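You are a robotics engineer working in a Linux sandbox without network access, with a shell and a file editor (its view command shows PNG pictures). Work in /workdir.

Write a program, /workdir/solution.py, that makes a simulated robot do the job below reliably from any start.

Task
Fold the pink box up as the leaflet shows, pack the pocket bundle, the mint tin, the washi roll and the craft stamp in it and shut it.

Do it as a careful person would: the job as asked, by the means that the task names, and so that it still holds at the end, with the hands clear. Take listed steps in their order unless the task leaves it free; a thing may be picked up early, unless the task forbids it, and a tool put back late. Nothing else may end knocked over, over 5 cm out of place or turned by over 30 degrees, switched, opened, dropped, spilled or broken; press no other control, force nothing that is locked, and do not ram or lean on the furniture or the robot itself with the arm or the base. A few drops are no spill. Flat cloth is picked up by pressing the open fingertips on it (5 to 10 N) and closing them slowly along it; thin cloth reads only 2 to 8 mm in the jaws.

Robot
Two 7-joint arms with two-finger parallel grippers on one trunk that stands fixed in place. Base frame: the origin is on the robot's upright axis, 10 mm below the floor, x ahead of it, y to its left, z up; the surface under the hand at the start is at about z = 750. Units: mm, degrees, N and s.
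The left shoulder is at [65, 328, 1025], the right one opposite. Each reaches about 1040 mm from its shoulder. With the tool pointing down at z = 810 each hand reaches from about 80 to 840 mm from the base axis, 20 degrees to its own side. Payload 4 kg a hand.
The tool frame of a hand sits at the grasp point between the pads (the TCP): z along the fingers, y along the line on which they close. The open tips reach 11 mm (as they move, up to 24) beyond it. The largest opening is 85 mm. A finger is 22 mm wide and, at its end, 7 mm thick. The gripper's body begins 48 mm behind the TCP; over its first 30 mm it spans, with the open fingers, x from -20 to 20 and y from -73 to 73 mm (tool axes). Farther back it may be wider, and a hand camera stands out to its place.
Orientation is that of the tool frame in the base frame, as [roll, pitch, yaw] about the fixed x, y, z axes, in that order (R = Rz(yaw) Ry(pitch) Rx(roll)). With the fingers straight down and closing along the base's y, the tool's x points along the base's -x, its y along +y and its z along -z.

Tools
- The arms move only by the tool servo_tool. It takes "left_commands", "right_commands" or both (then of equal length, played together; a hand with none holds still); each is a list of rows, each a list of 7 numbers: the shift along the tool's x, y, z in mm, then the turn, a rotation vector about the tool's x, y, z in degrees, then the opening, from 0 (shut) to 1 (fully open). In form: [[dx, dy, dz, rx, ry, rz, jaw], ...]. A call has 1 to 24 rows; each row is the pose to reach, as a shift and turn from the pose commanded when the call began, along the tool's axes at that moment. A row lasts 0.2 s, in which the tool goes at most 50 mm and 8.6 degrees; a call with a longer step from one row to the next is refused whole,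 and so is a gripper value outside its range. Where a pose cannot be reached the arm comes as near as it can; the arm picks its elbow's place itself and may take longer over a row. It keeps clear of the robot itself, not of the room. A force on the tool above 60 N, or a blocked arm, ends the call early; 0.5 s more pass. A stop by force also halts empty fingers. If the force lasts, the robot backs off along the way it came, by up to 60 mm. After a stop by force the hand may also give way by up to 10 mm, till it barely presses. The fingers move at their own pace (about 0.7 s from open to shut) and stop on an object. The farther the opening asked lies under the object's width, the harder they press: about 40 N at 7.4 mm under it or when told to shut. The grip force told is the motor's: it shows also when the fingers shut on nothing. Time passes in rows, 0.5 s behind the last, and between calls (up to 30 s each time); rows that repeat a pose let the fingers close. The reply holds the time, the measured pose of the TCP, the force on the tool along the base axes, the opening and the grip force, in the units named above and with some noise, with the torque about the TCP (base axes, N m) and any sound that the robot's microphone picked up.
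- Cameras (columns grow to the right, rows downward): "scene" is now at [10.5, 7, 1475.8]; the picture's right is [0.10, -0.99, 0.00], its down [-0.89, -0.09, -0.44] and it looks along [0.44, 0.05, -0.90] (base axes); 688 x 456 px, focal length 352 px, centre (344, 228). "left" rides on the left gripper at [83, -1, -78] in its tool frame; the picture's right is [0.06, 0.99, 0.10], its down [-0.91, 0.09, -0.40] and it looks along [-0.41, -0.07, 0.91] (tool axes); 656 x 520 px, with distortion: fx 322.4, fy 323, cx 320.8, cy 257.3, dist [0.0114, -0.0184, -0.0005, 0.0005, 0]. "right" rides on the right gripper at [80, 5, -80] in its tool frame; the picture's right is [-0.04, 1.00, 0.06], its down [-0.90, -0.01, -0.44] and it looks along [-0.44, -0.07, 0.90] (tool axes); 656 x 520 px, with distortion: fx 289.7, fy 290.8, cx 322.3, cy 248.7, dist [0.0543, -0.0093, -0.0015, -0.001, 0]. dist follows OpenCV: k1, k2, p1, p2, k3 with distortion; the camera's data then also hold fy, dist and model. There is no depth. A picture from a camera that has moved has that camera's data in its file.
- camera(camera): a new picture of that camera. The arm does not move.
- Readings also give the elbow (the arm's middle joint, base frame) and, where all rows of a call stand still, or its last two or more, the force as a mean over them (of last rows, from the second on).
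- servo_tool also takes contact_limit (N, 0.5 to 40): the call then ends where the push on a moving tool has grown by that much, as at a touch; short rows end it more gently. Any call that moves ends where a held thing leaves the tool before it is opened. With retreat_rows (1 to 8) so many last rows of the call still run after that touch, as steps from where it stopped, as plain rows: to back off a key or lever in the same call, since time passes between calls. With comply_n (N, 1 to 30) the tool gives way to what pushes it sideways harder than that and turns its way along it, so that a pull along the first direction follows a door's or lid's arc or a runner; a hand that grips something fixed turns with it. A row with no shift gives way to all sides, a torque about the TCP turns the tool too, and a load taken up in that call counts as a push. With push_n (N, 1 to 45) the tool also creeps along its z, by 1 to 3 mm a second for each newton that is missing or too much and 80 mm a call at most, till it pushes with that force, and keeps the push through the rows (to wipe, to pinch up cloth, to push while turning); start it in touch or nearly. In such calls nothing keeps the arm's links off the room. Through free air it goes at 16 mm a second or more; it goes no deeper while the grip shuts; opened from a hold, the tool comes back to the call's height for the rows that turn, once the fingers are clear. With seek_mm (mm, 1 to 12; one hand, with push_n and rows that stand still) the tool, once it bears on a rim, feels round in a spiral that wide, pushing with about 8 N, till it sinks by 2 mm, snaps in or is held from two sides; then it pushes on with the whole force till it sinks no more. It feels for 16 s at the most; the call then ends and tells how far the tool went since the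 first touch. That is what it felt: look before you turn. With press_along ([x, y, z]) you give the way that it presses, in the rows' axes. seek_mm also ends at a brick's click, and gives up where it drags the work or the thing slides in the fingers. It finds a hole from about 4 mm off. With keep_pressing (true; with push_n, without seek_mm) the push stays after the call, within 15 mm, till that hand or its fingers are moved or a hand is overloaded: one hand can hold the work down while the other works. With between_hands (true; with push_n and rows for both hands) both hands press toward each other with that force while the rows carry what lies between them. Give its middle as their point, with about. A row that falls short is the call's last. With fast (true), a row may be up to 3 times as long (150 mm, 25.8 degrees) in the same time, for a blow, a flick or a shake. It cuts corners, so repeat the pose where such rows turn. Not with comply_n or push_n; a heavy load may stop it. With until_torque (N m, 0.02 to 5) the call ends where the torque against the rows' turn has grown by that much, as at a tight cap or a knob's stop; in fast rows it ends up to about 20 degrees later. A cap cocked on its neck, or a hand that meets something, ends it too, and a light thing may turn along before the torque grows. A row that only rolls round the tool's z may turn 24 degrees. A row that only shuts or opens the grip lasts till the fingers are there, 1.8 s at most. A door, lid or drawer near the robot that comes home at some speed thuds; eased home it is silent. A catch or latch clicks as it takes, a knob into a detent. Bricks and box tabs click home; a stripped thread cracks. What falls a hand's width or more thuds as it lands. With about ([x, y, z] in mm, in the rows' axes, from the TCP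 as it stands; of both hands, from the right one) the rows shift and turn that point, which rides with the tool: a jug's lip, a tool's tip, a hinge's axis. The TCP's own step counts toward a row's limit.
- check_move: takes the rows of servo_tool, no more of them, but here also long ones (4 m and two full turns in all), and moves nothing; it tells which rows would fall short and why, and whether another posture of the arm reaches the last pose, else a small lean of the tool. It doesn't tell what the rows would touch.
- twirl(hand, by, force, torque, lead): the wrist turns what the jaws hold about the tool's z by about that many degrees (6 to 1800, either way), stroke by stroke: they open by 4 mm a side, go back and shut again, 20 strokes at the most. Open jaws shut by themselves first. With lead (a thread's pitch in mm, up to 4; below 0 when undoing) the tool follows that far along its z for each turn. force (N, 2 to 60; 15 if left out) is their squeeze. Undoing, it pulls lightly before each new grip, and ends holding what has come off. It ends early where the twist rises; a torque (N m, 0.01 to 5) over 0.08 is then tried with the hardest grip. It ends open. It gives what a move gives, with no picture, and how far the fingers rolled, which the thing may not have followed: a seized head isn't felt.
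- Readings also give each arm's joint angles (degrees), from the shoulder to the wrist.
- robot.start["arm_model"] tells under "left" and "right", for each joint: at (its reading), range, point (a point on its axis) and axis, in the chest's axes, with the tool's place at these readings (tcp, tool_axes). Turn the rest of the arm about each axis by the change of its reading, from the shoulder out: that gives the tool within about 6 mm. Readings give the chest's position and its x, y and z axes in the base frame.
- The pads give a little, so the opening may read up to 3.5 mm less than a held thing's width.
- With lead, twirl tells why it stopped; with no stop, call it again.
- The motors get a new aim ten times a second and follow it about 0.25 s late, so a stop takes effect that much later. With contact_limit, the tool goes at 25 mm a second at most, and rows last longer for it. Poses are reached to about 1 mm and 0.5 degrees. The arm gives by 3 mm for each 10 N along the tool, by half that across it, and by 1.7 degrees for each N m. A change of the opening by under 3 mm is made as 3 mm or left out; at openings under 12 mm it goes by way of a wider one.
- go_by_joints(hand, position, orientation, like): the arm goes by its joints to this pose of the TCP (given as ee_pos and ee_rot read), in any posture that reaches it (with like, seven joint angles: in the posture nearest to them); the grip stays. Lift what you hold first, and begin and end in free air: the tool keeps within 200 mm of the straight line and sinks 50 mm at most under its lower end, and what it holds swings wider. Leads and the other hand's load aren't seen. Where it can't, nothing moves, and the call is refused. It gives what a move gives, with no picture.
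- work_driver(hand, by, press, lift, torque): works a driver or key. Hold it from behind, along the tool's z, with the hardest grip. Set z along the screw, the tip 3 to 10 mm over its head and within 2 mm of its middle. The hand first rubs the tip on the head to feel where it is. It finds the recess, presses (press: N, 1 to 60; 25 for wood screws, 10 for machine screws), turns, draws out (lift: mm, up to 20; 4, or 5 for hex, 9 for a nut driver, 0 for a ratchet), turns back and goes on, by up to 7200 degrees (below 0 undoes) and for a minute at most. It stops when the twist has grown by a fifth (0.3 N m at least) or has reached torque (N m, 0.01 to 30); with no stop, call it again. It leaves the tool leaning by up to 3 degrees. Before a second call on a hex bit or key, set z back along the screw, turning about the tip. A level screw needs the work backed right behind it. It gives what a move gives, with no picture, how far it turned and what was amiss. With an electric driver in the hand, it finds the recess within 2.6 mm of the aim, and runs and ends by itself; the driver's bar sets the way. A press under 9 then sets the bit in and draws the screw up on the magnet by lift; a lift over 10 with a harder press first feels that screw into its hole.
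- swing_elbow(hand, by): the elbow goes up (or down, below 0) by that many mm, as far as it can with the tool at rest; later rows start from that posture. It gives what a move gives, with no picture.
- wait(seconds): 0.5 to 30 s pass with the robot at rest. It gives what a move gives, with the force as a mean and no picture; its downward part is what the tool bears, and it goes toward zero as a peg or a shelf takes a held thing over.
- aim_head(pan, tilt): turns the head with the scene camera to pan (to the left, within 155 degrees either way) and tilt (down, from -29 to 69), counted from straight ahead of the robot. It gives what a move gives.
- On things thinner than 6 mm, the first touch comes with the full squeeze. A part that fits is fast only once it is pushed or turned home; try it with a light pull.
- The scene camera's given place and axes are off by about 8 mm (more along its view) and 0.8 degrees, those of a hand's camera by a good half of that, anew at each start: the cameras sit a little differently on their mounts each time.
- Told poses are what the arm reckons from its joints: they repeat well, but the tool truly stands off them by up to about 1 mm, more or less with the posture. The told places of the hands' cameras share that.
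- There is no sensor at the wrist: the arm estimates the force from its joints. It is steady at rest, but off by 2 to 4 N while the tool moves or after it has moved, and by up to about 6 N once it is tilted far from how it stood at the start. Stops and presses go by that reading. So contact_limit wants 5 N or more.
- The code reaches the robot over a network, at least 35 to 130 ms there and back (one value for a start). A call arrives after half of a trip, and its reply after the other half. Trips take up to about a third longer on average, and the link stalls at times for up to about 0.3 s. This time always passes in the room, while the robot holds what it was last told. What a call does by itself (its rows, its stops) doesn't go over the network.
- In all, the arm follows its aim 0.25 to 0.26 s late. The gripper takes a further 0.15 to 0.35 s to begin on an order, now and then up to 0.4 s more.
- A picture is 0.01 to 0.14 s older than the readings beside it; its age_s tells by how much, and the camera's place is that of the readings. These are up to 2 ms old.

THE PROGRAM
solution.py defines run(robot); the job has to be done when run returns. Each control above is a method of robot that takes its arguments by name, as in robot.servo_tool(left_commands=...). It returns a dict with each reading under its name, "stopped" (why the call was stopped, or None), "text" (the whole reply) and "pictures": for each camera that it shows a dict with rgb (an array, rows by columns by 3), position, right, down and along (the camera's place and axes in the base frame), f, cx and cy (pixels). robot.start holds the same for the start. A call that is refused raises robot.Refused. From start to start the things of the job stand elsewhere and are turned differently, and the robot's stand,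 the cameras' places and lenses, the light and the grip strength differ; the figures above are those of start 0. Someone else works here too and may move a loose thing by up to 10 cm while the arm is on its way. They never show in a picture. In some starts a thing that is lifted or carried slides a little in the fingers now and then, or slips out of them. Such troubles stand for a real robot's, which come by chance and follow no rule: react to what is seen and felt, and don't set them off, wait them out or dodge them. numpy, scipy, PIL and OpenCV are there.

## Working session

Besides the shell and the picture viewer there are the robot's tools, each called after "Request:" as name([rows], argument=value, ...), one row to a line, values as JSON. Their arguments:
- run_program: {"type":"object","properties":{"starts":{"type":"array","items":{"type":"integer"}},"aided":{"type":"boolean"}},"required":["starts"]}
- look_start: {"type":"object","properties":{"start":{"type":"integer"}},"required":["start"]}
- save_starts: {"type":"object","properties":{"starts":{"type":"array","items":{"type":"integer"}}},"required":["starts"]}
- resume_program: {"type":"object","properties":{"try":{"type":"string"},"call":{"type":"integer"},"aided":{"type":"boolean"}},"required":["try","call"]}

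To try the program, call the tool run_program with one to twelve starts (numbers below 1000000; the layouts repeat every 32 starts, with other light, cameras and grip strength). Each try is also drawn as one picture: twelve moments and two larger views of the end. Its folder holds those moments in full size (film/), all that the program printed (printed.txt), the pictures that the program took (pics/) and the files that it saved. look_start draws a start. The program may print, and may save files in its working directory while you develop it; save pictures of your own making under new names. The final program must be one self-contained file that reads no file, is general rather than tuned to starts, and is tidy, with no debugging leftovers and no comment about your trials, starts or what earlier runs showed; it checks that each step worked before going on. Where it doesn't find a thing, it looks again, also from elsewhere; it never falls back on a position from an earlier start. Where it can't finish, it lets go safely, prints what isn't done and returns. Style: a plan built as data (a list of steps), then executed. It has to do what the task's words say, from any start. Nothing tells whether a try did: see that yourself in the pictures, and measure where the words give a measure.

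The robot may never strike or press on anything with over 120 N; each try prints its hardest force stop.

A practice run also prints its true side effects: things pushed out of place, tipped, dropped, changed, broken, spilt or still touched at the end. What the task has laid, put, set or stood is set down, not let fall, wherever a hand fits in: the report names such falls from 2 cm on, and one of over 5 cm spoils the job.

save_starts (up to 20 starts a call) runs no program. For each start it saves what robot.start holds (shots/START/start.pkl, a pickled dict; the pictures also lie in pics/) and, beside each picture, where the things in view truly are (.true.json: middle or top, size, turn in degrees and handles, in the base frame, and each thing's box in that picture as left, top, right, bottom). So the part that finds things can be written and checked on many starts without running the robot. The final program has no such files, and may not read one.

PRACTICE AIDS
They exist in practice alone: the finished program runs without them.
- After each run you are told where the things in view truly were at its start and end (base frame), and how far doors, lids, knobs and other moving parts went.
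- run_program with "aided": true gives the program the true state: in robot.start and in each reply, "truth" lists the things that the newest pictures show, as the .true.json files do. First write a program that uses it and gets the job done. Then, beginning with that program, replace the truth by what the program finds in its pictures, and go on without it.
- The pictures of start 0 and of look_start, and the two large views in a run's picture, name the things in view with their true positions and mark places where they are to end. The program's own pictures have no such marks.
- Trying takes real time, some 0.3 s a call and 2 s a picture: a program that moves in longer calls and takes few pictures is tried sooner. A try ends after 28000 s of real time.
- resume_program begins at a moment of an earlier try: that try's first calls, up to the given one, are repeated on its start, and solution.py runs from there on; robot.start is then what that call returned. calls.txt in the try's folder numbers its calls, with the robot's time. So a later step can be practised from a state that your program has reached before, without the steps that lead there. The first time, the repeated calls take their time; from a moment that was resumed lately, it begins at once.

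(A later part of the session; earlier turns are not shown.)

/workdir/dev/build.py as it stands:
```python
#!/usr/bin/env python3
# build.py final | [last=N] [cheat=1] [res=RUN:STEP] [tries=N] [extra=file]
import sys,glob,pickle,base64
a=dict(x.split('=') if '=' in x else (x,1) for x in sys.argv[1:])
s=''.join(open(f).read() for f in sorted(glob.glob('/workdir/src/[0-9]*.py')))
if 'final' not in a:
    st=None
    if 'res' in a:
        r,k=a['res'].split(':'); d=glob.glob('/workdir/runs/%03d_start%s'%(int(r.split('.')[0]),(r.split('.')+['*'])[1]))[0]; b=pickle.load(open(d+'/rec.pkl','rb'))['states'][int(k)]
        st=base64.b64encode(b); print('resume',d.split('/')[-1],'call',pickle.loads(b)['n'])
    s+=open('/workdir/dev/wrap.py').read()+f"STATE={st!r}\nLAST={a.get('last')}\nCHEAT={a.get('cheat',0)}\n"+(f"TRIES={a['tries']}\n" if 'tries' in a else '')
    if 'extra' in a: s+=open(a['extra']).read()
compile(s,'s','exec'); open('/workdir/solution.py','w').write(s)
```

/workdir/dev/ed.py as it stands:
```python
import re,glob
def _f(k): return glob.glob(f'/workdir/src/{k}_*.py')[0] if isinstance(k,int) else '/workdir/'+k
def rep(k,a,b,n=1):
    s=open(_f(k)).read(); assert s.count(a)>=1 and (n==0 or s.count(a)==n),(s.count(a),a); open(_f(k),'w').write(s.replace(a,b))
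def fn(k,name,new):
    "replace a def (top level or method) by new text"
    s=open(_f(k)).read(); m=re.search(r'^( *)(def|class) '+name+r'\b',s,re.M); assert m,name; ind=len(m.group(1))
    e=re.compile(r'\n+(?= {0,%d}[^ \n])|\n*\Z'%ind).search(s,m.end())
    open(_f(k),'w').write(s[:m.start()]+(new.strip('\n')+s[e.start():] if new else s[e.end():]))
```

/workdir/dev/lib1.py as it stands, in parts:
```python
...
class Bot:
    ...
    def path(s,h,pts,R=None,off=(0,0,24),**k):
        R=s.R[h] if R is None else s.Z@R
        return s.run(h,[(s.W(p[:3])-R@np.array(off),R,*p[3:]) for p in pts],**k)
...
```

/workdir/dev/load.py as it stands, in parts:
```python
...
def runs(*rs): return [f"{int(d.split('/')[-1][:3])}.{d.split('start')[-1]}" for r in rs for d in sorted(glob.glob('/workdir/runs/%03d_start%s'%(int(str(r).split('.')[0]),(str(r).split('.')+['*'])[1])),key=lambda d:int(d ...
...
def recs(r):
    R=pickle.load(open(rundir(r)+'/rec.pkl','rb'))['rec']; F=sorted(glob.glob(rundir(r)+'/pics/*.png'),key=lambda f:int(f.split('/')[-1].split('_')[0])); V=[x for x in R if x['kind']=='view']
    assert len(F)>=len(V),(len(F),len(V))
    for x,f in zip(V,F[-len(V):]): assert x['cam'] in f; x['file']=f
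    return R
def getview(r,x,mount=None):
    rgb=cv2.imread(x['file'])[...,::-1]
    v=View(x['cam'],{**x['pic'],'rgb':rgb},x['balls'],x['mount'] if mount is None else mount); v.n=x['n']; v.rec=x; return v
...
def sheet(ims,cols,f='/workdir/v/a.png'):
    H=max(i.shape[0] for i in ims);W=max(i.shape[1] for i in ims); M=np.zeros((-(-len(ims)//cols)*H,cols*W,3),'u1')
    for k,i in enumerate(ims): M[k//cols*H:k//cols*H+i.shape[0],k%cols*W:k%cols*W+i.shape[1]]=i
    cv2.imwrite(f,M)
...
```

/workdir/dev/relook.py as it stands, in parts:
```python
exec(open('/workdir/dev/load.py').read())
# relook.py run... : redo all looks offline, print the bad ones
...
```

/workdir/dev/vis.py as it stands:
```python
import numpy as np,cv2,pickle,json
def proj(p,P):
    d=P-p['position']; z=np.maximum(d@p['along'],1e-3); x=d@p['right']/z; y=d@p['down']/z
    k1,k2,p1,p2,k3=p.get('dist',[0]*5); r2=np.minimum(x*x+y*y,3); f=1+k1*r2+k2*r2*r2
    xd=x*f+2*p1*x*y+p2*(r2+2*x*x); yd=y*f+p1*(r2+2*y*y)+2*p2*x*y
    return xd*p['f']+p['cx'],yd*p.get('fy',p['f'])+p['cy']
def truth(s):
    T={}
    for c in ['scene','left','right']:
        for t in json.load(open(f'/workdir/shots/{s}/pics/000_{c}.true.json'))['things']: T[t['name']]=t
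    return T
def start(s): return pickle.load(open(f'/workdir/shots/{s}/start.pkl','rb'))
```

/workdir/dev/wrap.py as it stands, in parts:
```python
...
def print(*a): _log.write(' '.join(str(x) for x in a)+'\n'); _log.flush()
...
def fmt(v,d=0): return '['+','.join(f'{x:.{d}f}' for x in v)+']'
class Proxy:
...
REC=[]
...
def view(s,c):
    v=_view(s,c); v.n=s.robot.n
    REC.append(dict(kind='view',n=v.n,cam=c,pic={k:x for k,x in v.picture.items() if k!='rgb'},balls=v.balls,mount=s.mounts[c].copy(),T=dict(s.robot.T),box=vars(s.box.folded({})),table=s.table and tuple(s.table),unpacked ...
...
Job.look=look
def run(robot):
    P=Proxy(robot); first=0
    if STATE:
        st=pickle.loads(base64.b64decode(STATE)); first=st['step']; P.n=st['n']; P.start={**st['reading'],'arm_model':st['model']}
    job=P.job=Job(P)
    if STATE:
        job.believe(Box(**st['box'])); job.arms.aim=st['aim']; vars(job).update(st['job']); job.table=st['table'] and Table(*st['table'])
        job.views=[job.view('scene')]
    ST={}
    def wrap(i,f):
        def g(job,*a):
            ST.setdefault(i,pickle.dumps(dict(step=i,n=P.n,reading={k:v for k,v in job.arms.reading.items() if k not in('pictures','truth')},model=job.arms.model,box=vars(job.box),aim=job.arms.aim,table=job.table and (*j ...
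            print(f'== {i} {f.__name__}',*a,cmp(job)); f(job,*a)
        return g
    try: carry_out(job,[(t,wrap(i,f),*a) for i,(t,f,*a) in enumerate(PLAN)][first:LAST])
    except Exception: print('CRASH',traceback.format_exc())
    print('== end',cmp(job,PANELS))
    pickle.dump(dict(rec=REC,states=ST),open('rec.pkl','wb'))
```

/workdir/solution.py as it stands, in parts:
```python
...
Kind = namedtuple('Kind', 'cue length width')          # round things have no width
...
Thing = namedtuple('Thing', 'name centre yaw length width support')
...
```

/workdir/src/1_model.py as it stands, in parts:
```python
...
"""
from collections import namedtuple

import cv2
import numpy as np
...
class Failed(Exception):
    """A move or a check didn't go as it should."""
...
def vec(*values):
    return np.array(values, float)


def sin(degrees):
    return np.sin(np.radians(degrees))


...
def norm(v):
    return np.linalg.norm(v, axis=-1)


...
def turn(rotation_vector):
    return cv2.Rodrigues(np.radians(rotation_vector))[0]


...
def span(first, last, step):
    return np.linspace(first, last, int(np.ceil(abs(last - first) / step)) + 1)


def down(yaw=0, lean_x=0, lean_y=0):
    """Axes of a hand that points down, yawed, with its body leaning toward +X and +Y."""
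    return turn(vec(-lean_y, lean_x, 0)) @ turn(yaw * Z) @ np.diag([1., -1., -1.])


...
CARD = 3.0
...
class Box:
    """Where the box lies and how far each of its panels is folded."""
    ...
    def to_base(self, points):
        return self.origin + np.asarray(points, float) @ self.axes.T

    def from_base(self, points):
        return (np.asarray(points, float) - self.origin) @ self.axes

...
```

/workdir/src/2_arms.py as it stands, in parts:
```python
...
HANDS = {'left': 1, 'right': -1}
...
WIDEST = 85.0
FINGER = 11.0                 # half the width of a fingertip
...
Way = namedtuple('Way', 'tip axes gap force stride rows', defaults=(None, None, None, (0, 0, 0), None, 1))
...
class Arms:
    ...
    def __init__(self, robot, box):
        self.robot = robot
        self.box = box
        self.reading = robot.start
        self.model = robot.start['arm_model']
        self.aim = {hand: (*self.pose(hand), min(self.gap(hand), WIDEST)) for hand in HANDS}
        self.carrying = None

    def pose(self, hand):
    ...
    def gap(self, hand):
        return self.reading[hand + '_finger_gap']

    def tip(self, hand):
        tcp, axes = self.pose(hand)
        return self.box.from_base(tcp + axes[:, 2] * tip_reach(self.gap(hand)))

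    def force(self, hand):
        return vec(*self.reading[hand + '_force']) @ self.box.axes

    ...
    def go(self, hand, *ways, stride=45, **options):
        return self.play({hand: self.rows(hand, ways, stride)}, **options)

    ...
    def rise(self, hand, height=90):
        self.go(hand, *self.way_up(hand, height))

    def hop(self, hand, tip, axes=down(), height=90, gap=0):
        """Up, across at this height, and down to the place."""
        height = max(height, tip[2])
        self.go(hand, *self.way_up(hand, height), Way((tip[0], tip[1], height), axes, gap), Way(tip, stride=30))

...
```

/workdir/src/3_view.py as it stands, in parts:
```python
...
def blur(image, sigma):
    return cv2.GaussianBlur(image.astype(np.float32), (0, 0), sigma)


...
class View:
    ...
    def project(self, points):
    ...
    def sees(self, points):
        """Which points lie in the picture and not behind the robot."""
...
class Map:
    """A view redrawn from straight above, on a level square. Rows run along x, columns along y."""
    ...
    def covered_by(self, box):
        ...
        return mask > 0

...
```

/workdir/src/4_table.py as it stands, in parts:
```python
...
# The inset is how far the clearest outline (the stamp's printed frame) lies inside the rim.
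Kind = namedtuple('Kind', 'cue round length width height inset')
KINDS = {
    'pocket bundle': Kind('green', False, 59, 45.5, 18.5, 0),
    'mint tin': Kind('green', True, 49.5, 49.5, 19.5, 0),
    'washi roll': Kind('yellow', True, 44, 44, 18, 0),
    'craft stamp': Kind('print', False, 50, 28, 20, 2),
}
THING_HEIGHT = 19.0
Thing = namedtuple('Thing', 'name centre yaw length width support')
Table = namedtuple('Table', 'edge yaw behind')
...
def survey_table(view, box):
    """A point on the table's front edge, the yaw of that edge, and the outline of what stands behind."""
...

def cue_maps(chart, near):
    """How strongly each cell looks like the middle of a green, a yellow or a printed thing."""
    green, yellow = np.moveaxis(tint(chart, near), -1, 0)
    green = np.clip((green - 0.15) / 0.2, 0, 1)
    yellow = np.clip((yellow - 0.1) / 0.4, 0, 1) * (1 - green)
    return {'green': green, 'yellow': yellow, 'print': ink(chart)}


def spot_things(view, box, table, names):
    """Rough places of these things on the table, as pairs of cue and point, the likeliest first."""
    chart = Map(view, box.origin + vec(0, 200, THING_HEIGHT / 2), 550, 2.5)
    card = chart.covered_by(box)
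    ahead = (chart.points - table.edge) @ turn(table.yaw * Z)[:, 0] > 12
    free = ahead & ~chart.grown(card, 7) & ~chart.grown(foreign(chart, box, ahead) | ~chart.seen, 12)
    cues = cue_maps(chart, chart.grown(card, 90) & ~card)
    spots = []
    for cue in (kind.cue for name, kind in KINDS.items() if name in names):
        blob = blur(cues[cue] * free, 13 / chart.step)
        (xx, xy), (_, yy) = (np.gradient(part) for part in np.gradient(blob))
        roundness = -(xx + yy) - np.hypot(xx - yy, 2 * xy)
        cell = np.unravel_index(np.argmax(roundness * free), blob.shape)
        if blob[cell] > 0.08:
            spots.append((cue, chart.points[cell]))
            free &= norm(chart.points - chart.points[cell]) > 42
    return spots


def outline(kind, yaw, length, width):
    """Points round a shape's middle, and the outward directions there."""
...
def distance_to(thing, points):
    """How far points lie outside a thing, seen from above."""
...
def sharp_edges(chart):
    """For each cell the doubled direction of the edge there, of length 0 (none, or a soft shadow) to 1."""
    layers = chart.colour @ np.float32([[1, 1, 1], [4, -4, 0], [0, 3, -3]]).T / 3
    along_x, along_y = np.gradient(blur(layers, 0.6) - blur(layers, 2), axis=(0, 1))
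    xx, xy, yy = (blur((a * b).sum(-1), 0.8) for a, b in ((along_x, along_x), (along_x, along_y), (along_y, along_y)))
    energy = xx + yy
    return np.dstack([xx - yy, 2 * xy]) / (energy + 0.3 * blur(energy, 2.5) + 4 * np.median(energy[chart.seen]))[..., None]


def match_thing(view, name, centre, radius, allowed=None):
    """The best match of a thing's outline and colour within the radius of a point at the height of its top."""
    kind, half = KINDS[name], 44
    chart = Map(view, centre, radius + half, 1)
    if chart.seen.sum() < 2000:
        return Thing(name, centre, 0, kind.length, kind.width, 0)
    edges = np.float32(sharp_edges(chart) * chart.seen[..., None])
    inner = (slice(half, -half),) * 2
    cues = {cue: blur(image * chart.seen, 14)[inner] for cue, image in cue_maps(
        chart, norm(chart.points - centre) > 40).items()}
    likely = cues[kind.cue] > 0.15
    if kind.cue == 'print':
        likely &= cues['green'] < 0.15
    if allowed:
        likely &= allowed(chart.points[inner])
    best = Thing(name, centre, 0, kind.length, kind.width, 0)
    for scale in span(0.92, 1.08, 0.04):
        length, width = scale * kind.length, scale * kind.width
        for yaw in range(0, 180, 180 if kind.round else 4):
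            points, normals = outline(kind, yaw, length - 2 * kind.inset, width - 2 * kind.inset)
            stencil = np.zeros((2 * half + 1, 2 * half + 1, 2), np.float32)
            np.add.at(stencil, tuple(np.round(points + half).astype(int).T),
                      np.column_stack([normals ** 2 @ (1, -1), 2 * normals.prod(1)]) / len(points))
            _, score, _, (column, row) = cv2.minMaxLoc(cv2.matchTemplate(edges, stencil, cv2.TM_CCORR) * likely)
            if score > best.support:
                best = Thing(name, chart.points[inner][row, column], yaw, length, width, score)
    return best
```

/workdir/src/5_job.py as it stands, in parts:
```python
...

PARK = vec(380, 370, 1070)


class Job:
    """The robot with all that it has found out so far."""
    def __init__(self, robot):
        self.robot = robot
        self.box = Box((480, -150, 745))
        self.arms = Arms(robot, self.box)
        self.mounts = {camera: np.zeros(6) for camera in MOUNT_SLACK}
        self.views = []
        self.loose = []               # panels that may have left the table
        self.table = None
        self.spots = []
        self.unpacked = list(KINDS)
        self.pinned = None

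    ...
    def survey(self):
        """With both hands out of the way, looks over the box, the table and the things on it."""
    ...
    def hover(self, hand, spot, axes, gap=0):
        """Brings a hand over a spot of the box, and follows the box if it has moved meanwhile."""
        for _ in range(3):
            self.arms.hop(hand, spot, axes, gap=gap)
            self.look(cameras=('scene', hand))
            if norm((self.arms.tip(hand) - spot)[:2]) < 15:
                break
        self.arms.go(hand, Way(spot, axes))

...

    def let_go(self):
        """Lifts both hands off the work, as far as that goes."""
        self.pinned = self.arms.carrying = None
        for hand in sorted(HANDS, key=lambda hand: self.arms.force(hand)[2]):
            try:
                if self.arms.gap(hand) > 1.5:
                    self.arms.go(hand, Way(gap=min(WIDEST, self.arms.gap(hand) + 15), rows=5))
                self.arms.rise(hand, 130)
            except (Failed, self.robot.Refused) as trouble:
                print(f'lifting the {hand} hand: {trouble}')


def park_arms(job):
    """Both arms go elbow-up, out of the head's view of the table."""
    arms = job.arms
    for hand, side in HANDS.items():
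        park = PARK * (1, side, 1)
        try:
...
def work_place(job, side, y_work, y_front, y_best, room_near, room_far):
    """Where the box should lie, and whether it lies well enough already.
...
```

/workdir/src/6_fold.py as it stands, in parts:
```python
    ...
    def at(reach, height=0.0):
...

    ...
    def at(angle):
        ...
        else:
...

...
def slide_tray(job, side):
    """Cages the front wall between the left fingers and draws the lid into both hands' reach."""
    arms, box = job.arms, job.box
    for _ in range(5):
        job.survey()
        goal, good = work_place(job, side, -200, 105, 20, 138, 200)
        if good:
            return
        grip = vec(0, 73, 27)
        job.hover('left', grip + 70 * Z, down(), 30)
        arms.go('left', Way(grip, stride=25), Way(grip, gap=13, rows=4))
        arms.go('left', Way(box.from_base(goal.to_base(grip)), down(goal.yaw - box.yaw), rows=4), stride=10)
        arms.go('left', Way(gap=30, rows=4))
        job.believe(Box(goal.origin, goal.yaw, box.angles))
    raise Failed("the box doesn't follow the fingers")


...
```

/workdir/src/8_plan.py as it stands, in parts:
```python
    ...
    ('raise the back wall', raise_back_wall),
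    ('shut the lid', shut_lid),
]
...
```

```bash
cd /workdir && cat > /tmp/e3.py <<'EOF'
import sys; sys.path.insert(0,'/workdir/dev')
from ed import *
rep(4,"""'cue round length width height inset')
KINDS = {
    'pocket bundle': Kind('green', False, 59, 45.5, 18.5, 0),
    'mint tin': Kind('green', True, 49.5, 49.5, 19.5, 0),
    'washi roll': Kind('yellow', True, 44, 44, 18, 0),
    'craft stamp': Kind('print', False, 50, 28, 20, 2),
}
THING_HEIGHT = 19.0
""","""'cue round length width inset')
KINDS = {
    'pocket bundle': Kind('green', False, 59, 45.5, 0),
    'mint tin': Kind('green', True, 49.5, 49.5, 0),
    'washi roll': Kind('yellow', True, 44, 44, 0),
    'craft stamp': Kind('print', False, 50, 28, 2),
}
THING_HEIGHT = 19.0
STENCIL = 44                  # half the side of a square that holds any of them
""")
fn(4,'match_thing','''
def match_outline(chart, edges, like, scales, yaws, likely):
    """The place, yaw and size at which a thing's outline lies best on the edges, among the likely cells."""
    kind, inner = KINDS[like.name], (slice(STENCIL, -STENCIL),) * 2
    best = like._replace(support=0)
    for length, width in np.outer(scales, (like.length, like.width)):
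        for yaw in [0] if kind.round else yaws:
            points, normals = outline(kind, yaw, length - 2 * kind.inset, width - 2 * kind.inset)
            stencil = np.zeros((2 * STENCIL + 1, 2 * STENCIL + 1, 2), np.float32)
            np.add.at(stencil, tuple(np.round(points + STENCIL).astype(int).T),
                      np.column_stack([normals ** 2 @ (1, -1), 2 * normals.prod(1)]) / len(points))
            scores = cv2.matchTemplate(edges, stencil, cv2.TM_CCORR) * likely[inner]
            _, score, _, (column, row) = cv2.minMaxLoc(scores)
            if score > best.support:
                best = Thing(like.name, chart.points[inner][row, column], yaw, length, width, score)
    return best


def see_things(view, box, table, place):
    """The things that a close picture shows within 130 mm of a place."""
    chart = Map(view, vec(*place[:2], box.origin[2] + THING_HEIGHT), 130 + STENCIL, 1)
    edges, free = sharp_edges(chart), on_table(table, chart.points)
    cues = cue_maps(chart, free & ~chart.covered_by(box))
    cues = {cue: blur(image * chart.seen, 14) > 0.15 for cue, image in cues.items()}
    cues['print'] &= ~cues['green']
    things = {}
    for name, kind in sorted(KINDS.items(), key=lambda item: not item[1].round):
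        like = Thing(name, place, 0, kind.length, kind.width, 0)
        thing = match_outline(chart, edges, like, span(0.92, 1.08, 0.041), range(0, 180, 4), free & cues[kind.cue])
        if thing.support > (0.55 if kind.round else 0.46):
            things[name] = thing
            free &= distance_to(thing, chart.points) > 3
    return things


def still_there(view, thing):
    """Whether a thing lies where it was seen."""
    chart = Map(view, thing.centre, 4 + STENCIL, 1)
    return match_outline(chart, sharp_edges(chart), thing, (0.98, 1, 1.03), thing.yaw + span(-4, 4, 2),
                         chart.seen).support > 0.42
''')
rep(4,"""    ahead = (chart.points - table.edge) @ turn(table.yaw * Z)[:, 0] > 12
""","""    ahead = on_table(table, chart.points)
""")
rep(4,"def cue_maps(","""def on_table(table, points):
    return (points - table.edge) @ turn(table.yaw * Z)[:, 0] > 12


def cue_maps(""")
rep(4,"""    return np.dstack([xx - yy, 2 * xy]) / (energy + 0.3 * blur(energy, 2.5) + 4 * np.median(energy[chart.seen]))[..., None]""",
"""    floor = 0.3 * blur(energy, 2.5) + 4 * np.median(energy[chart.seen])
    return np.float32(np.dstack([xx - yy, 2 * xy]) * (chart.seen / (energy + floor))[..., None])""")
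rep(5,"""        self.spots = []
""","""        self.spots = []               # rough places of things, from the head's camera
        self.things = {}              # things as a hand's camera last saw them
""")
fn(5,'let_go','''
    def let_go(self):
        """Puts back what is being carried and lifts both hands off the work, as far as that goes."""
        arms, self.pinned = self.arms, None
        for hand in sorted(HANDS, key=lambda hand: arms.force(hand)[2]):
            try:
                if hand == 'left' and arms.carrying:
                    origin, arms.carrying = arms.carrying, None
                    if arms.grips(hand):
                        arms.hop(hand, origin.tip + 20 * Z, origin.axes, CROSSING, gap=None)
                        arms.go(hand, origin, stride=4, contact_limit=8)
                if arms.gap(hand) > 1.5:
                    arms.go(hand, Way(gap=min(WIDEST, arms.gap(hand) + 10), rows=5))
                arms.rise(hand, 130)
            except (Failed, self.robot.Refused) as trouble:
                print(f'lifting the {hand} hand: {trouble}')
''')
rep(5,"PARK = vec(380, 370, 1070)\n","PARK = vec(380, 370, 1070)\nCROSSING = 72                 # height of the fingertips that takes a held thing over the walls\n")
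rep(2,"""    def tip(self, hand):""","""    def grips(self, hand):
        return self.reading[hand + '_finger_force'] > 8 and self.gap(hand) > 10

    def tip(self, hand):""")
rep(2,"        self.carrying = None\n","        self.carrying = None          # the waypoint at which a held thing was picked up\n")
rep(8,"""    ('shut the lid'""","""    ('look for the things', Job.survey),
    *[(f'pack the {name}', pack, name) for name in KINDS],
    ('shut the lid'""")
EOF
python3 /tmp/e3.py; cat > src/7_pack.py <<'EOF'
# ---------------------------------------------------------------- packing

# Where each thing goes, with the yaw and tilt at which the fingers clear the walls and the things before it.
Slot = namedtuple('Slot', 'x y yaw tilt')
SLOTS = {
    'pocket bundle': Slot(31, 18, 0, 11),
    'mint tin': Slot(-35, 17, 38, 11),
    'washi roll': Slot(31, -38, 90, -11),
    'craft stamp': Slot(-39, -38, 90, 11),
}
GRIP_HEIGHT = 7


def grip_axes(yaw, pitch=0, tilt=0):
    """A hand pointing down: yawed, pitched about the jaws' line (camera up) and tilted along that line."""
    return turn(yaw * Z) @ down(0, 0, -tilt) @ turn(pitch * Y)


def strain(job, tip, axes):
    """How far a pose of the left hand lies out of easy reach or too near the leaflet."""
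    stretch = job.arms.stretch('left', tip, axes)
    camera = job.box.to_base(tip + axes @ (83, 0, -100))
    room = norm((job.table.behind - camera)[:, :2]).min(initial=np.inf)
    return max(0, stretch - 705, 285 - stretch) + max(0, 50 - room)


def look_down(job, place):
    """Holds the left camera over a place and notes the things that it sees."""
    above = job.box.from_base(place) * (1, 1, 0) + 115 * Z
    tip, axes = min(((above - turn(yaw * Z) @ (60 * X), down(yaw)) for yaw in (0, 30, -30, 60, -60, 90, -90)),
                    key=lambda pose: strain(job, *pose))
    job.arms.hop('left', tip, axes)
    things = see_things(job.view('left'), job.box, job.table, place)
    job.things = {name: thing for name, thing in job.things.items() if norm(thing.centre - place) > 40} | things
    return things


def likely_places(job, name):
    """Where it was last, what the head's camera spots, the box, and then the table beside the box."""
    if name in job.things:
        yield job.things[name].centre
        job.survey()
    yield from (point for cue, point in job.spots if cue == KINDS[name].cue)
    yield job.box.origin
    for ahead, y in ((120, 200), (300, 200), (120, 400), (300, 400), (400, 0)):
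        yield vec(min(job.table.edge[0] + ahead, 740), y, job.box.origin[2])


def seek(job, name):
    for place in likely_places(job, name):
        thing = look_down(job, place).get(name)
        if thing and norm((thing.centre - place)[:2]) > 25:
            thing = look_down(job, thing.centre).get(name)
        if thing:
            return thing
    raise Failed(f"the {name} isn't seen")


def choose_grip(job, thing):
    """The waypoint that takes a thing across its width with the most room for the fingers, and its pitch."""
    box = job.box
    walls = Thing('box', box.to_base((0, -2, 0)), box.yaw, 164, 148, 1)
    inside = distance_to(walls, thing.centre) < 0
    middle = box.from_base(thing.centre) * (1, 1, 0) + (GRIP_HEIGHT + CARD * inside) * Z
    yaws = range(-90, 91, 10) if KINDS[thing.name].round else [
        yaw for yaw in thing.yaw - box.yaw + vec(-180, 0, 180) if abs(yaw) < 105]
    grips = []
    for yaw, pitch, tilt in product(yaws, (0, -8, 8, 16, 24), (0, -10, 10)):
        axes, tip = grip_axes(yaw, pitch, tilt), middle + abs(tilt) / 4 * Z

        def flanks(out, up):
            return box.to_base([tip + axes @ (x, side * (thing.width / 2 + out), -up)
                                for x, side in product((-FINGER, 0, FINGER), (-1, 1))])

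        room = min([(distance_to(walls, flanks(32, 45)) * (-1 if inside else 1)).min() - 4] + [
            distance_to(other, flanks(14, 10)).min() for other in job.things.values() if other.name != thing.name])
        cost = (2 * max(0, 10 - room) + 2 * strain(job, tip + 60 * Z, axes) + abs(pitch) / 2 + abs(tilt)
                + abs(yaw - SLOTS[thing.name].yaw) / 30)
        grips.append((cost, Way(tip, axes, thing.width + 2 * np.clip(room - 1, 5, 10)), pitch))
    return min(grips, key=lambda grip: grip[0])[1:]


def pick_up(job, thing, grip):
    """Tells whether the thing was still there and is now in the jaws."""
    arms = job.arms
    arms.hop('left', grip.tip - 56 * grip.axes[:, 2], grip.axes, gap=grip.gap)
    if not still_there(job.view('left'), thing):
        return False
    if not arms.go('left', grip, stride=5, contact_limit=8):
        arms.go('left', Way(grip.tip, gap=thing.width - 6, rows=6))
        if arms.grips('left') and abs(arms.gap('left') - thing.width) < 6:
            arms.carrying = grip._replace(gap=None)
            return True
        arms.go('left', grip._replace(rows=5))
    arms.go('left', grip.tip - 56 * grip.axes[:, 2], stride=15)
    return False


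def set_in_box(job, thing, grip, pitch):
    """Carries the held thing low to the box, over the wall, and down till it touches the floor."""
    arms, slot = job.arms, SLOTS[thing.name]
    axes = grip_axes(slot.yaw, pitch, slot.tilt)
    tip = (vec(slot.x, slot.y, CARD + thing.width / 2 * sin(abs(slot.tilt)))
           - GRIP_HEIGHT * grip_axes(slot.yaw, 0, slot.tilt)[:, 2])
    start = grip.tip * (1, 1, 0)
    beside = start * min(1, 135 / abs(start).max())
    arms.go('left', Way(start + 38 * Z, stride=12), beside + 38 * Z, beside + CROSSING * Z,
            Way((*tip[:2], CROSSING), axes), stride=25)
    job.things[thing.name] = thing._replace(centre=job.box.to_base(tip))
    job.hover('left', vec(*tip[:2], CROSSING), axes, gap=None)
    arms.go('left', Way(tip + 8 * Z, stride=5), Way(tip - Z, stride=1.5), contact_limit=7)
    if not arms.grips('left'):
        raise Failed('it slipped out of the fingers')
    if arms.tip('left')[2] > tip[2] + 24:
        raise Failed('something is in its way')
    arms.carrying = None
    arms.go('left', Way(arms.tip('left'), gap=arms.gap('left') + 8, rows=5))
    arms.go('left', arms.tip('left') - 22 * axes[:, 2], stride=6)


def pack(job, name):
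    slot = SLOTS[name]
    for attempt in range(6):
        thing = seek(job, name)
        if norm(job.box.from_base(thing.centre)[:2] - slot[:2]) < 8 + 3 * attempt:
            job.unpacked.remove(name)
            return
        grip, pitch = choose_grip(job, thing)
        if pick_up(job, thing, grip):
            set_in_box(job, thing, grip, pitch)
    raise Failed(f"the {name} isn't in its place")


EOF
python3 - <<'EOF'
import sys; sys.path.insert(0,'/workdir/dev')
from ed import *
rep(1,"from collections import namedtuple\n","from collections import namedtuple\nfrom itertools import product\n")
rep(5,"self.arms.hop(hand, spot, axes, gap=gap)","self.arms.hop(hand, spot, axes, CROSSING, gap)")
rep('dev/wrap.py',"def run(robot):","""_see=see_things
def see_things(view,box,table,place):
    f=_see(view,box,table,place); REC[-1]['place']=place; T=REC[-1]['T']
    print(f'  thing #{view.n} at',fmt(box.from_base(place)[:2]),*[f"{n.split()[1]} {t.support:.2f}"+(fmt((t.centre-T[n]['centre'])[:2]) if n in T else '@'+fmt(box.from_base(t.centre)[:2])) for n,t in f.items()]); return f
_still=still_there
def still_there(view,thing):
    x=_still(view,thing); REC[-1]['still']=tuple(thing)
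    if not x: print('not there:',thing.name,view.n)
    return x
def run(robot):""")
rep('dev/wrap.py',"if k not in('robot','box','arms','views','table')})","if k not in('robot','box','arms','views','table','things')})")
EOF
python3 dev/build.py tries=1 res=52:19
```

```text
resume 052_start0 call 339
```

```bash
cd /workdir && cat > dev/surv.py <<'EOF'
exec(open('/workdir/dev/load.py').read())
# surv.py run... [all] : redo the surveys; prints spot errors, draws the first (or the bad) ones
ims=[]
for r in runs(*[a for a in sys.argv[1:] if a[0].isdigit()]):
    R=recs(r); VR={x['n']:x for x in R if x['kind']=='view'}; o=r; first=True
    for L in R:
        if L['kind']!='look' or len(L['views'])!=1: continue
        x=VR[L['views'][0]]; v=getview(r,x); b=Box(**L['after']); tb=survey_table(v,b); sp=spot_things(v,b,tb,x['unpacked'])
        e=[min([norm((p-x['T'][n]['centre'])[:2]) for c,p in sp if c==KINDS[n].cue]+[999]) for n in x['unpacked'] if n in x['T']]
        f=Box((0,0,0),tb.yaw); B=f.from_base(tb.behind)
        o+=f" |#{x['n']} {f.from_base(tb.edge)[0]:.0f}/{tb.yaw:.0f} {B[:,0].min(initial=9999):.0f}"+(f" BAD{np.round(e)}" if max(e+[0])>32 else '')
        if (first and 'bad' not in sys.argv) or max(e+[0])>32 or f"{r}#{x['n']}" in [a[1:] for a in sys.argv]:
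            im=v.picture['rgb'][...,::-1].copy()
            for p in v.project(tb.behind[::7]).astype(int): cv2.circle(im,tuple(map(int,p)),0,(255,0,0),-1)
            for c,p in sp: cv2.circle(im,tuple(map(int,v.project(p))),14,{'green':(0,255,0),'yellow':(0,255,255),'print':(0,0,255)}[c],1)
            a,c=v.project(tb.edge+np.outer((-400,400),turn(tb.yaw*Z)[:,1])).astype(int); cv2.line(im,tuple(map(int,a)),tuple(map(int,c)),(255,255,0),1)
            im=im[10:370,100:570].copy(); cv2.putText(im,f"{r}#{x['n']}",(4,16),0,.55,(255,255,255),2); ims.append(im)
        first=False
    print(o)
if ims: sheet(ims[:12],4)
EOF
python3 dev/surv.py 53
```

```text
53.1 |#8 387/0 729 BAD[39. 25.  8. 19.] |#15 394/0 736 BAD[45. 32. 11. 24.]
53.2 |#8 267/4 730 BAD[ 5. 14. 21. 32.] |#15 270/4 738 |#38 269/3 730
53.5 |#8 372/8 778 |#16 373/8 779
53.6 |#8 272/-5 690 BAD[28. 27. 37. 24.] |#15 272/-5 695 BAD[31. 29. 33. 21.] |#38 284/-6 705
53.10 |#8 252/5 632 |#16 253/5 631 |#23 251/5 631 |#46 245/5 620
53.18 |#8 235/-7 609 |#15 236/-7 607 |#22 236/-7 608 |#29 237/-7 608 |#52 239/-7 610
53.19 |#8 314/-1 729 |#15 323/-1 751 |#38 306/-1 716
53.22 |#8 299/-6 766 BAD[30. 25. 18. 33.] |#16 304/-6 776 BAD[34. 33. 16. 30.]
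```

View /workdir/v/a.png

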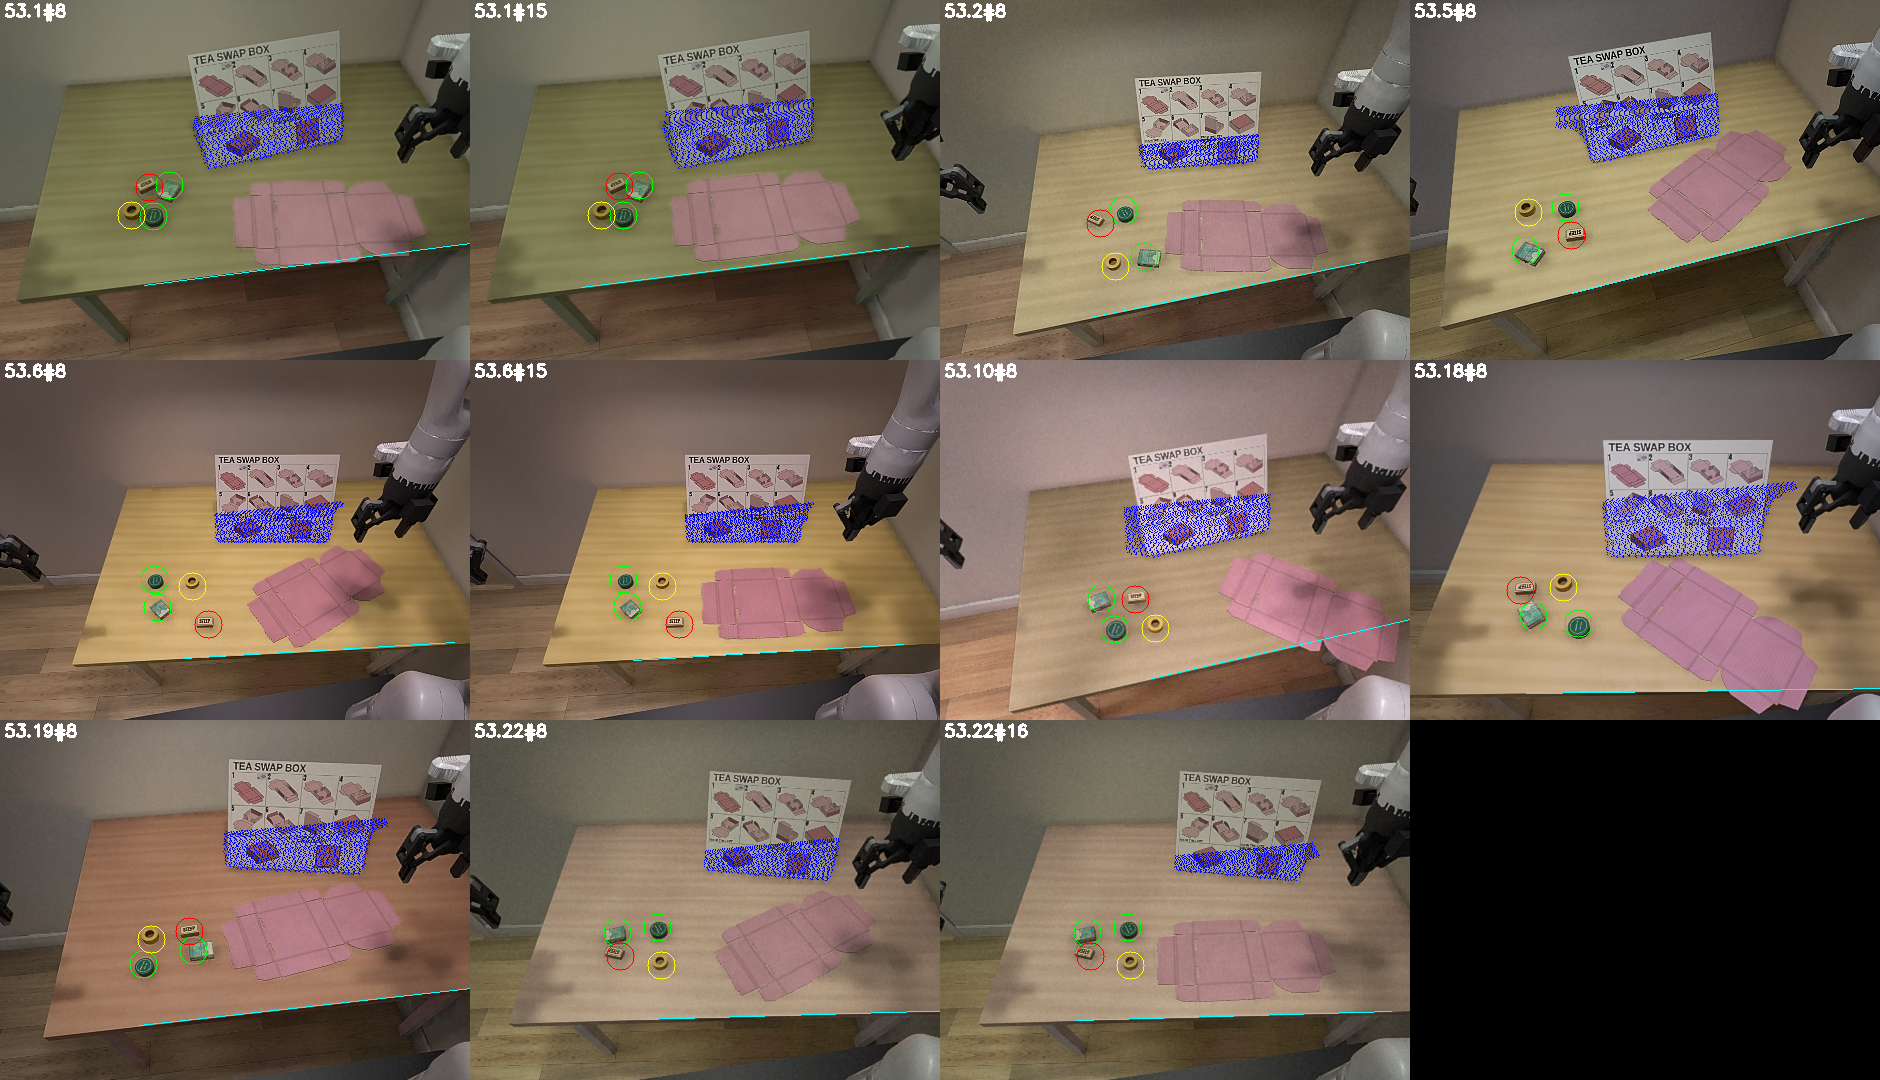

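```bash
cd /workdir && python3 - <<'EOF'
import sys; sys.path.insert(0,'/workdir/dev')
from ed import *
rep(6,"work_place(job, side, -200, 105, 20, 138, 200)","work_place(job, side, -200, 120, 20, 138, 200)")
EOF
python3 dev/build.py
```

```text
(no output)
```

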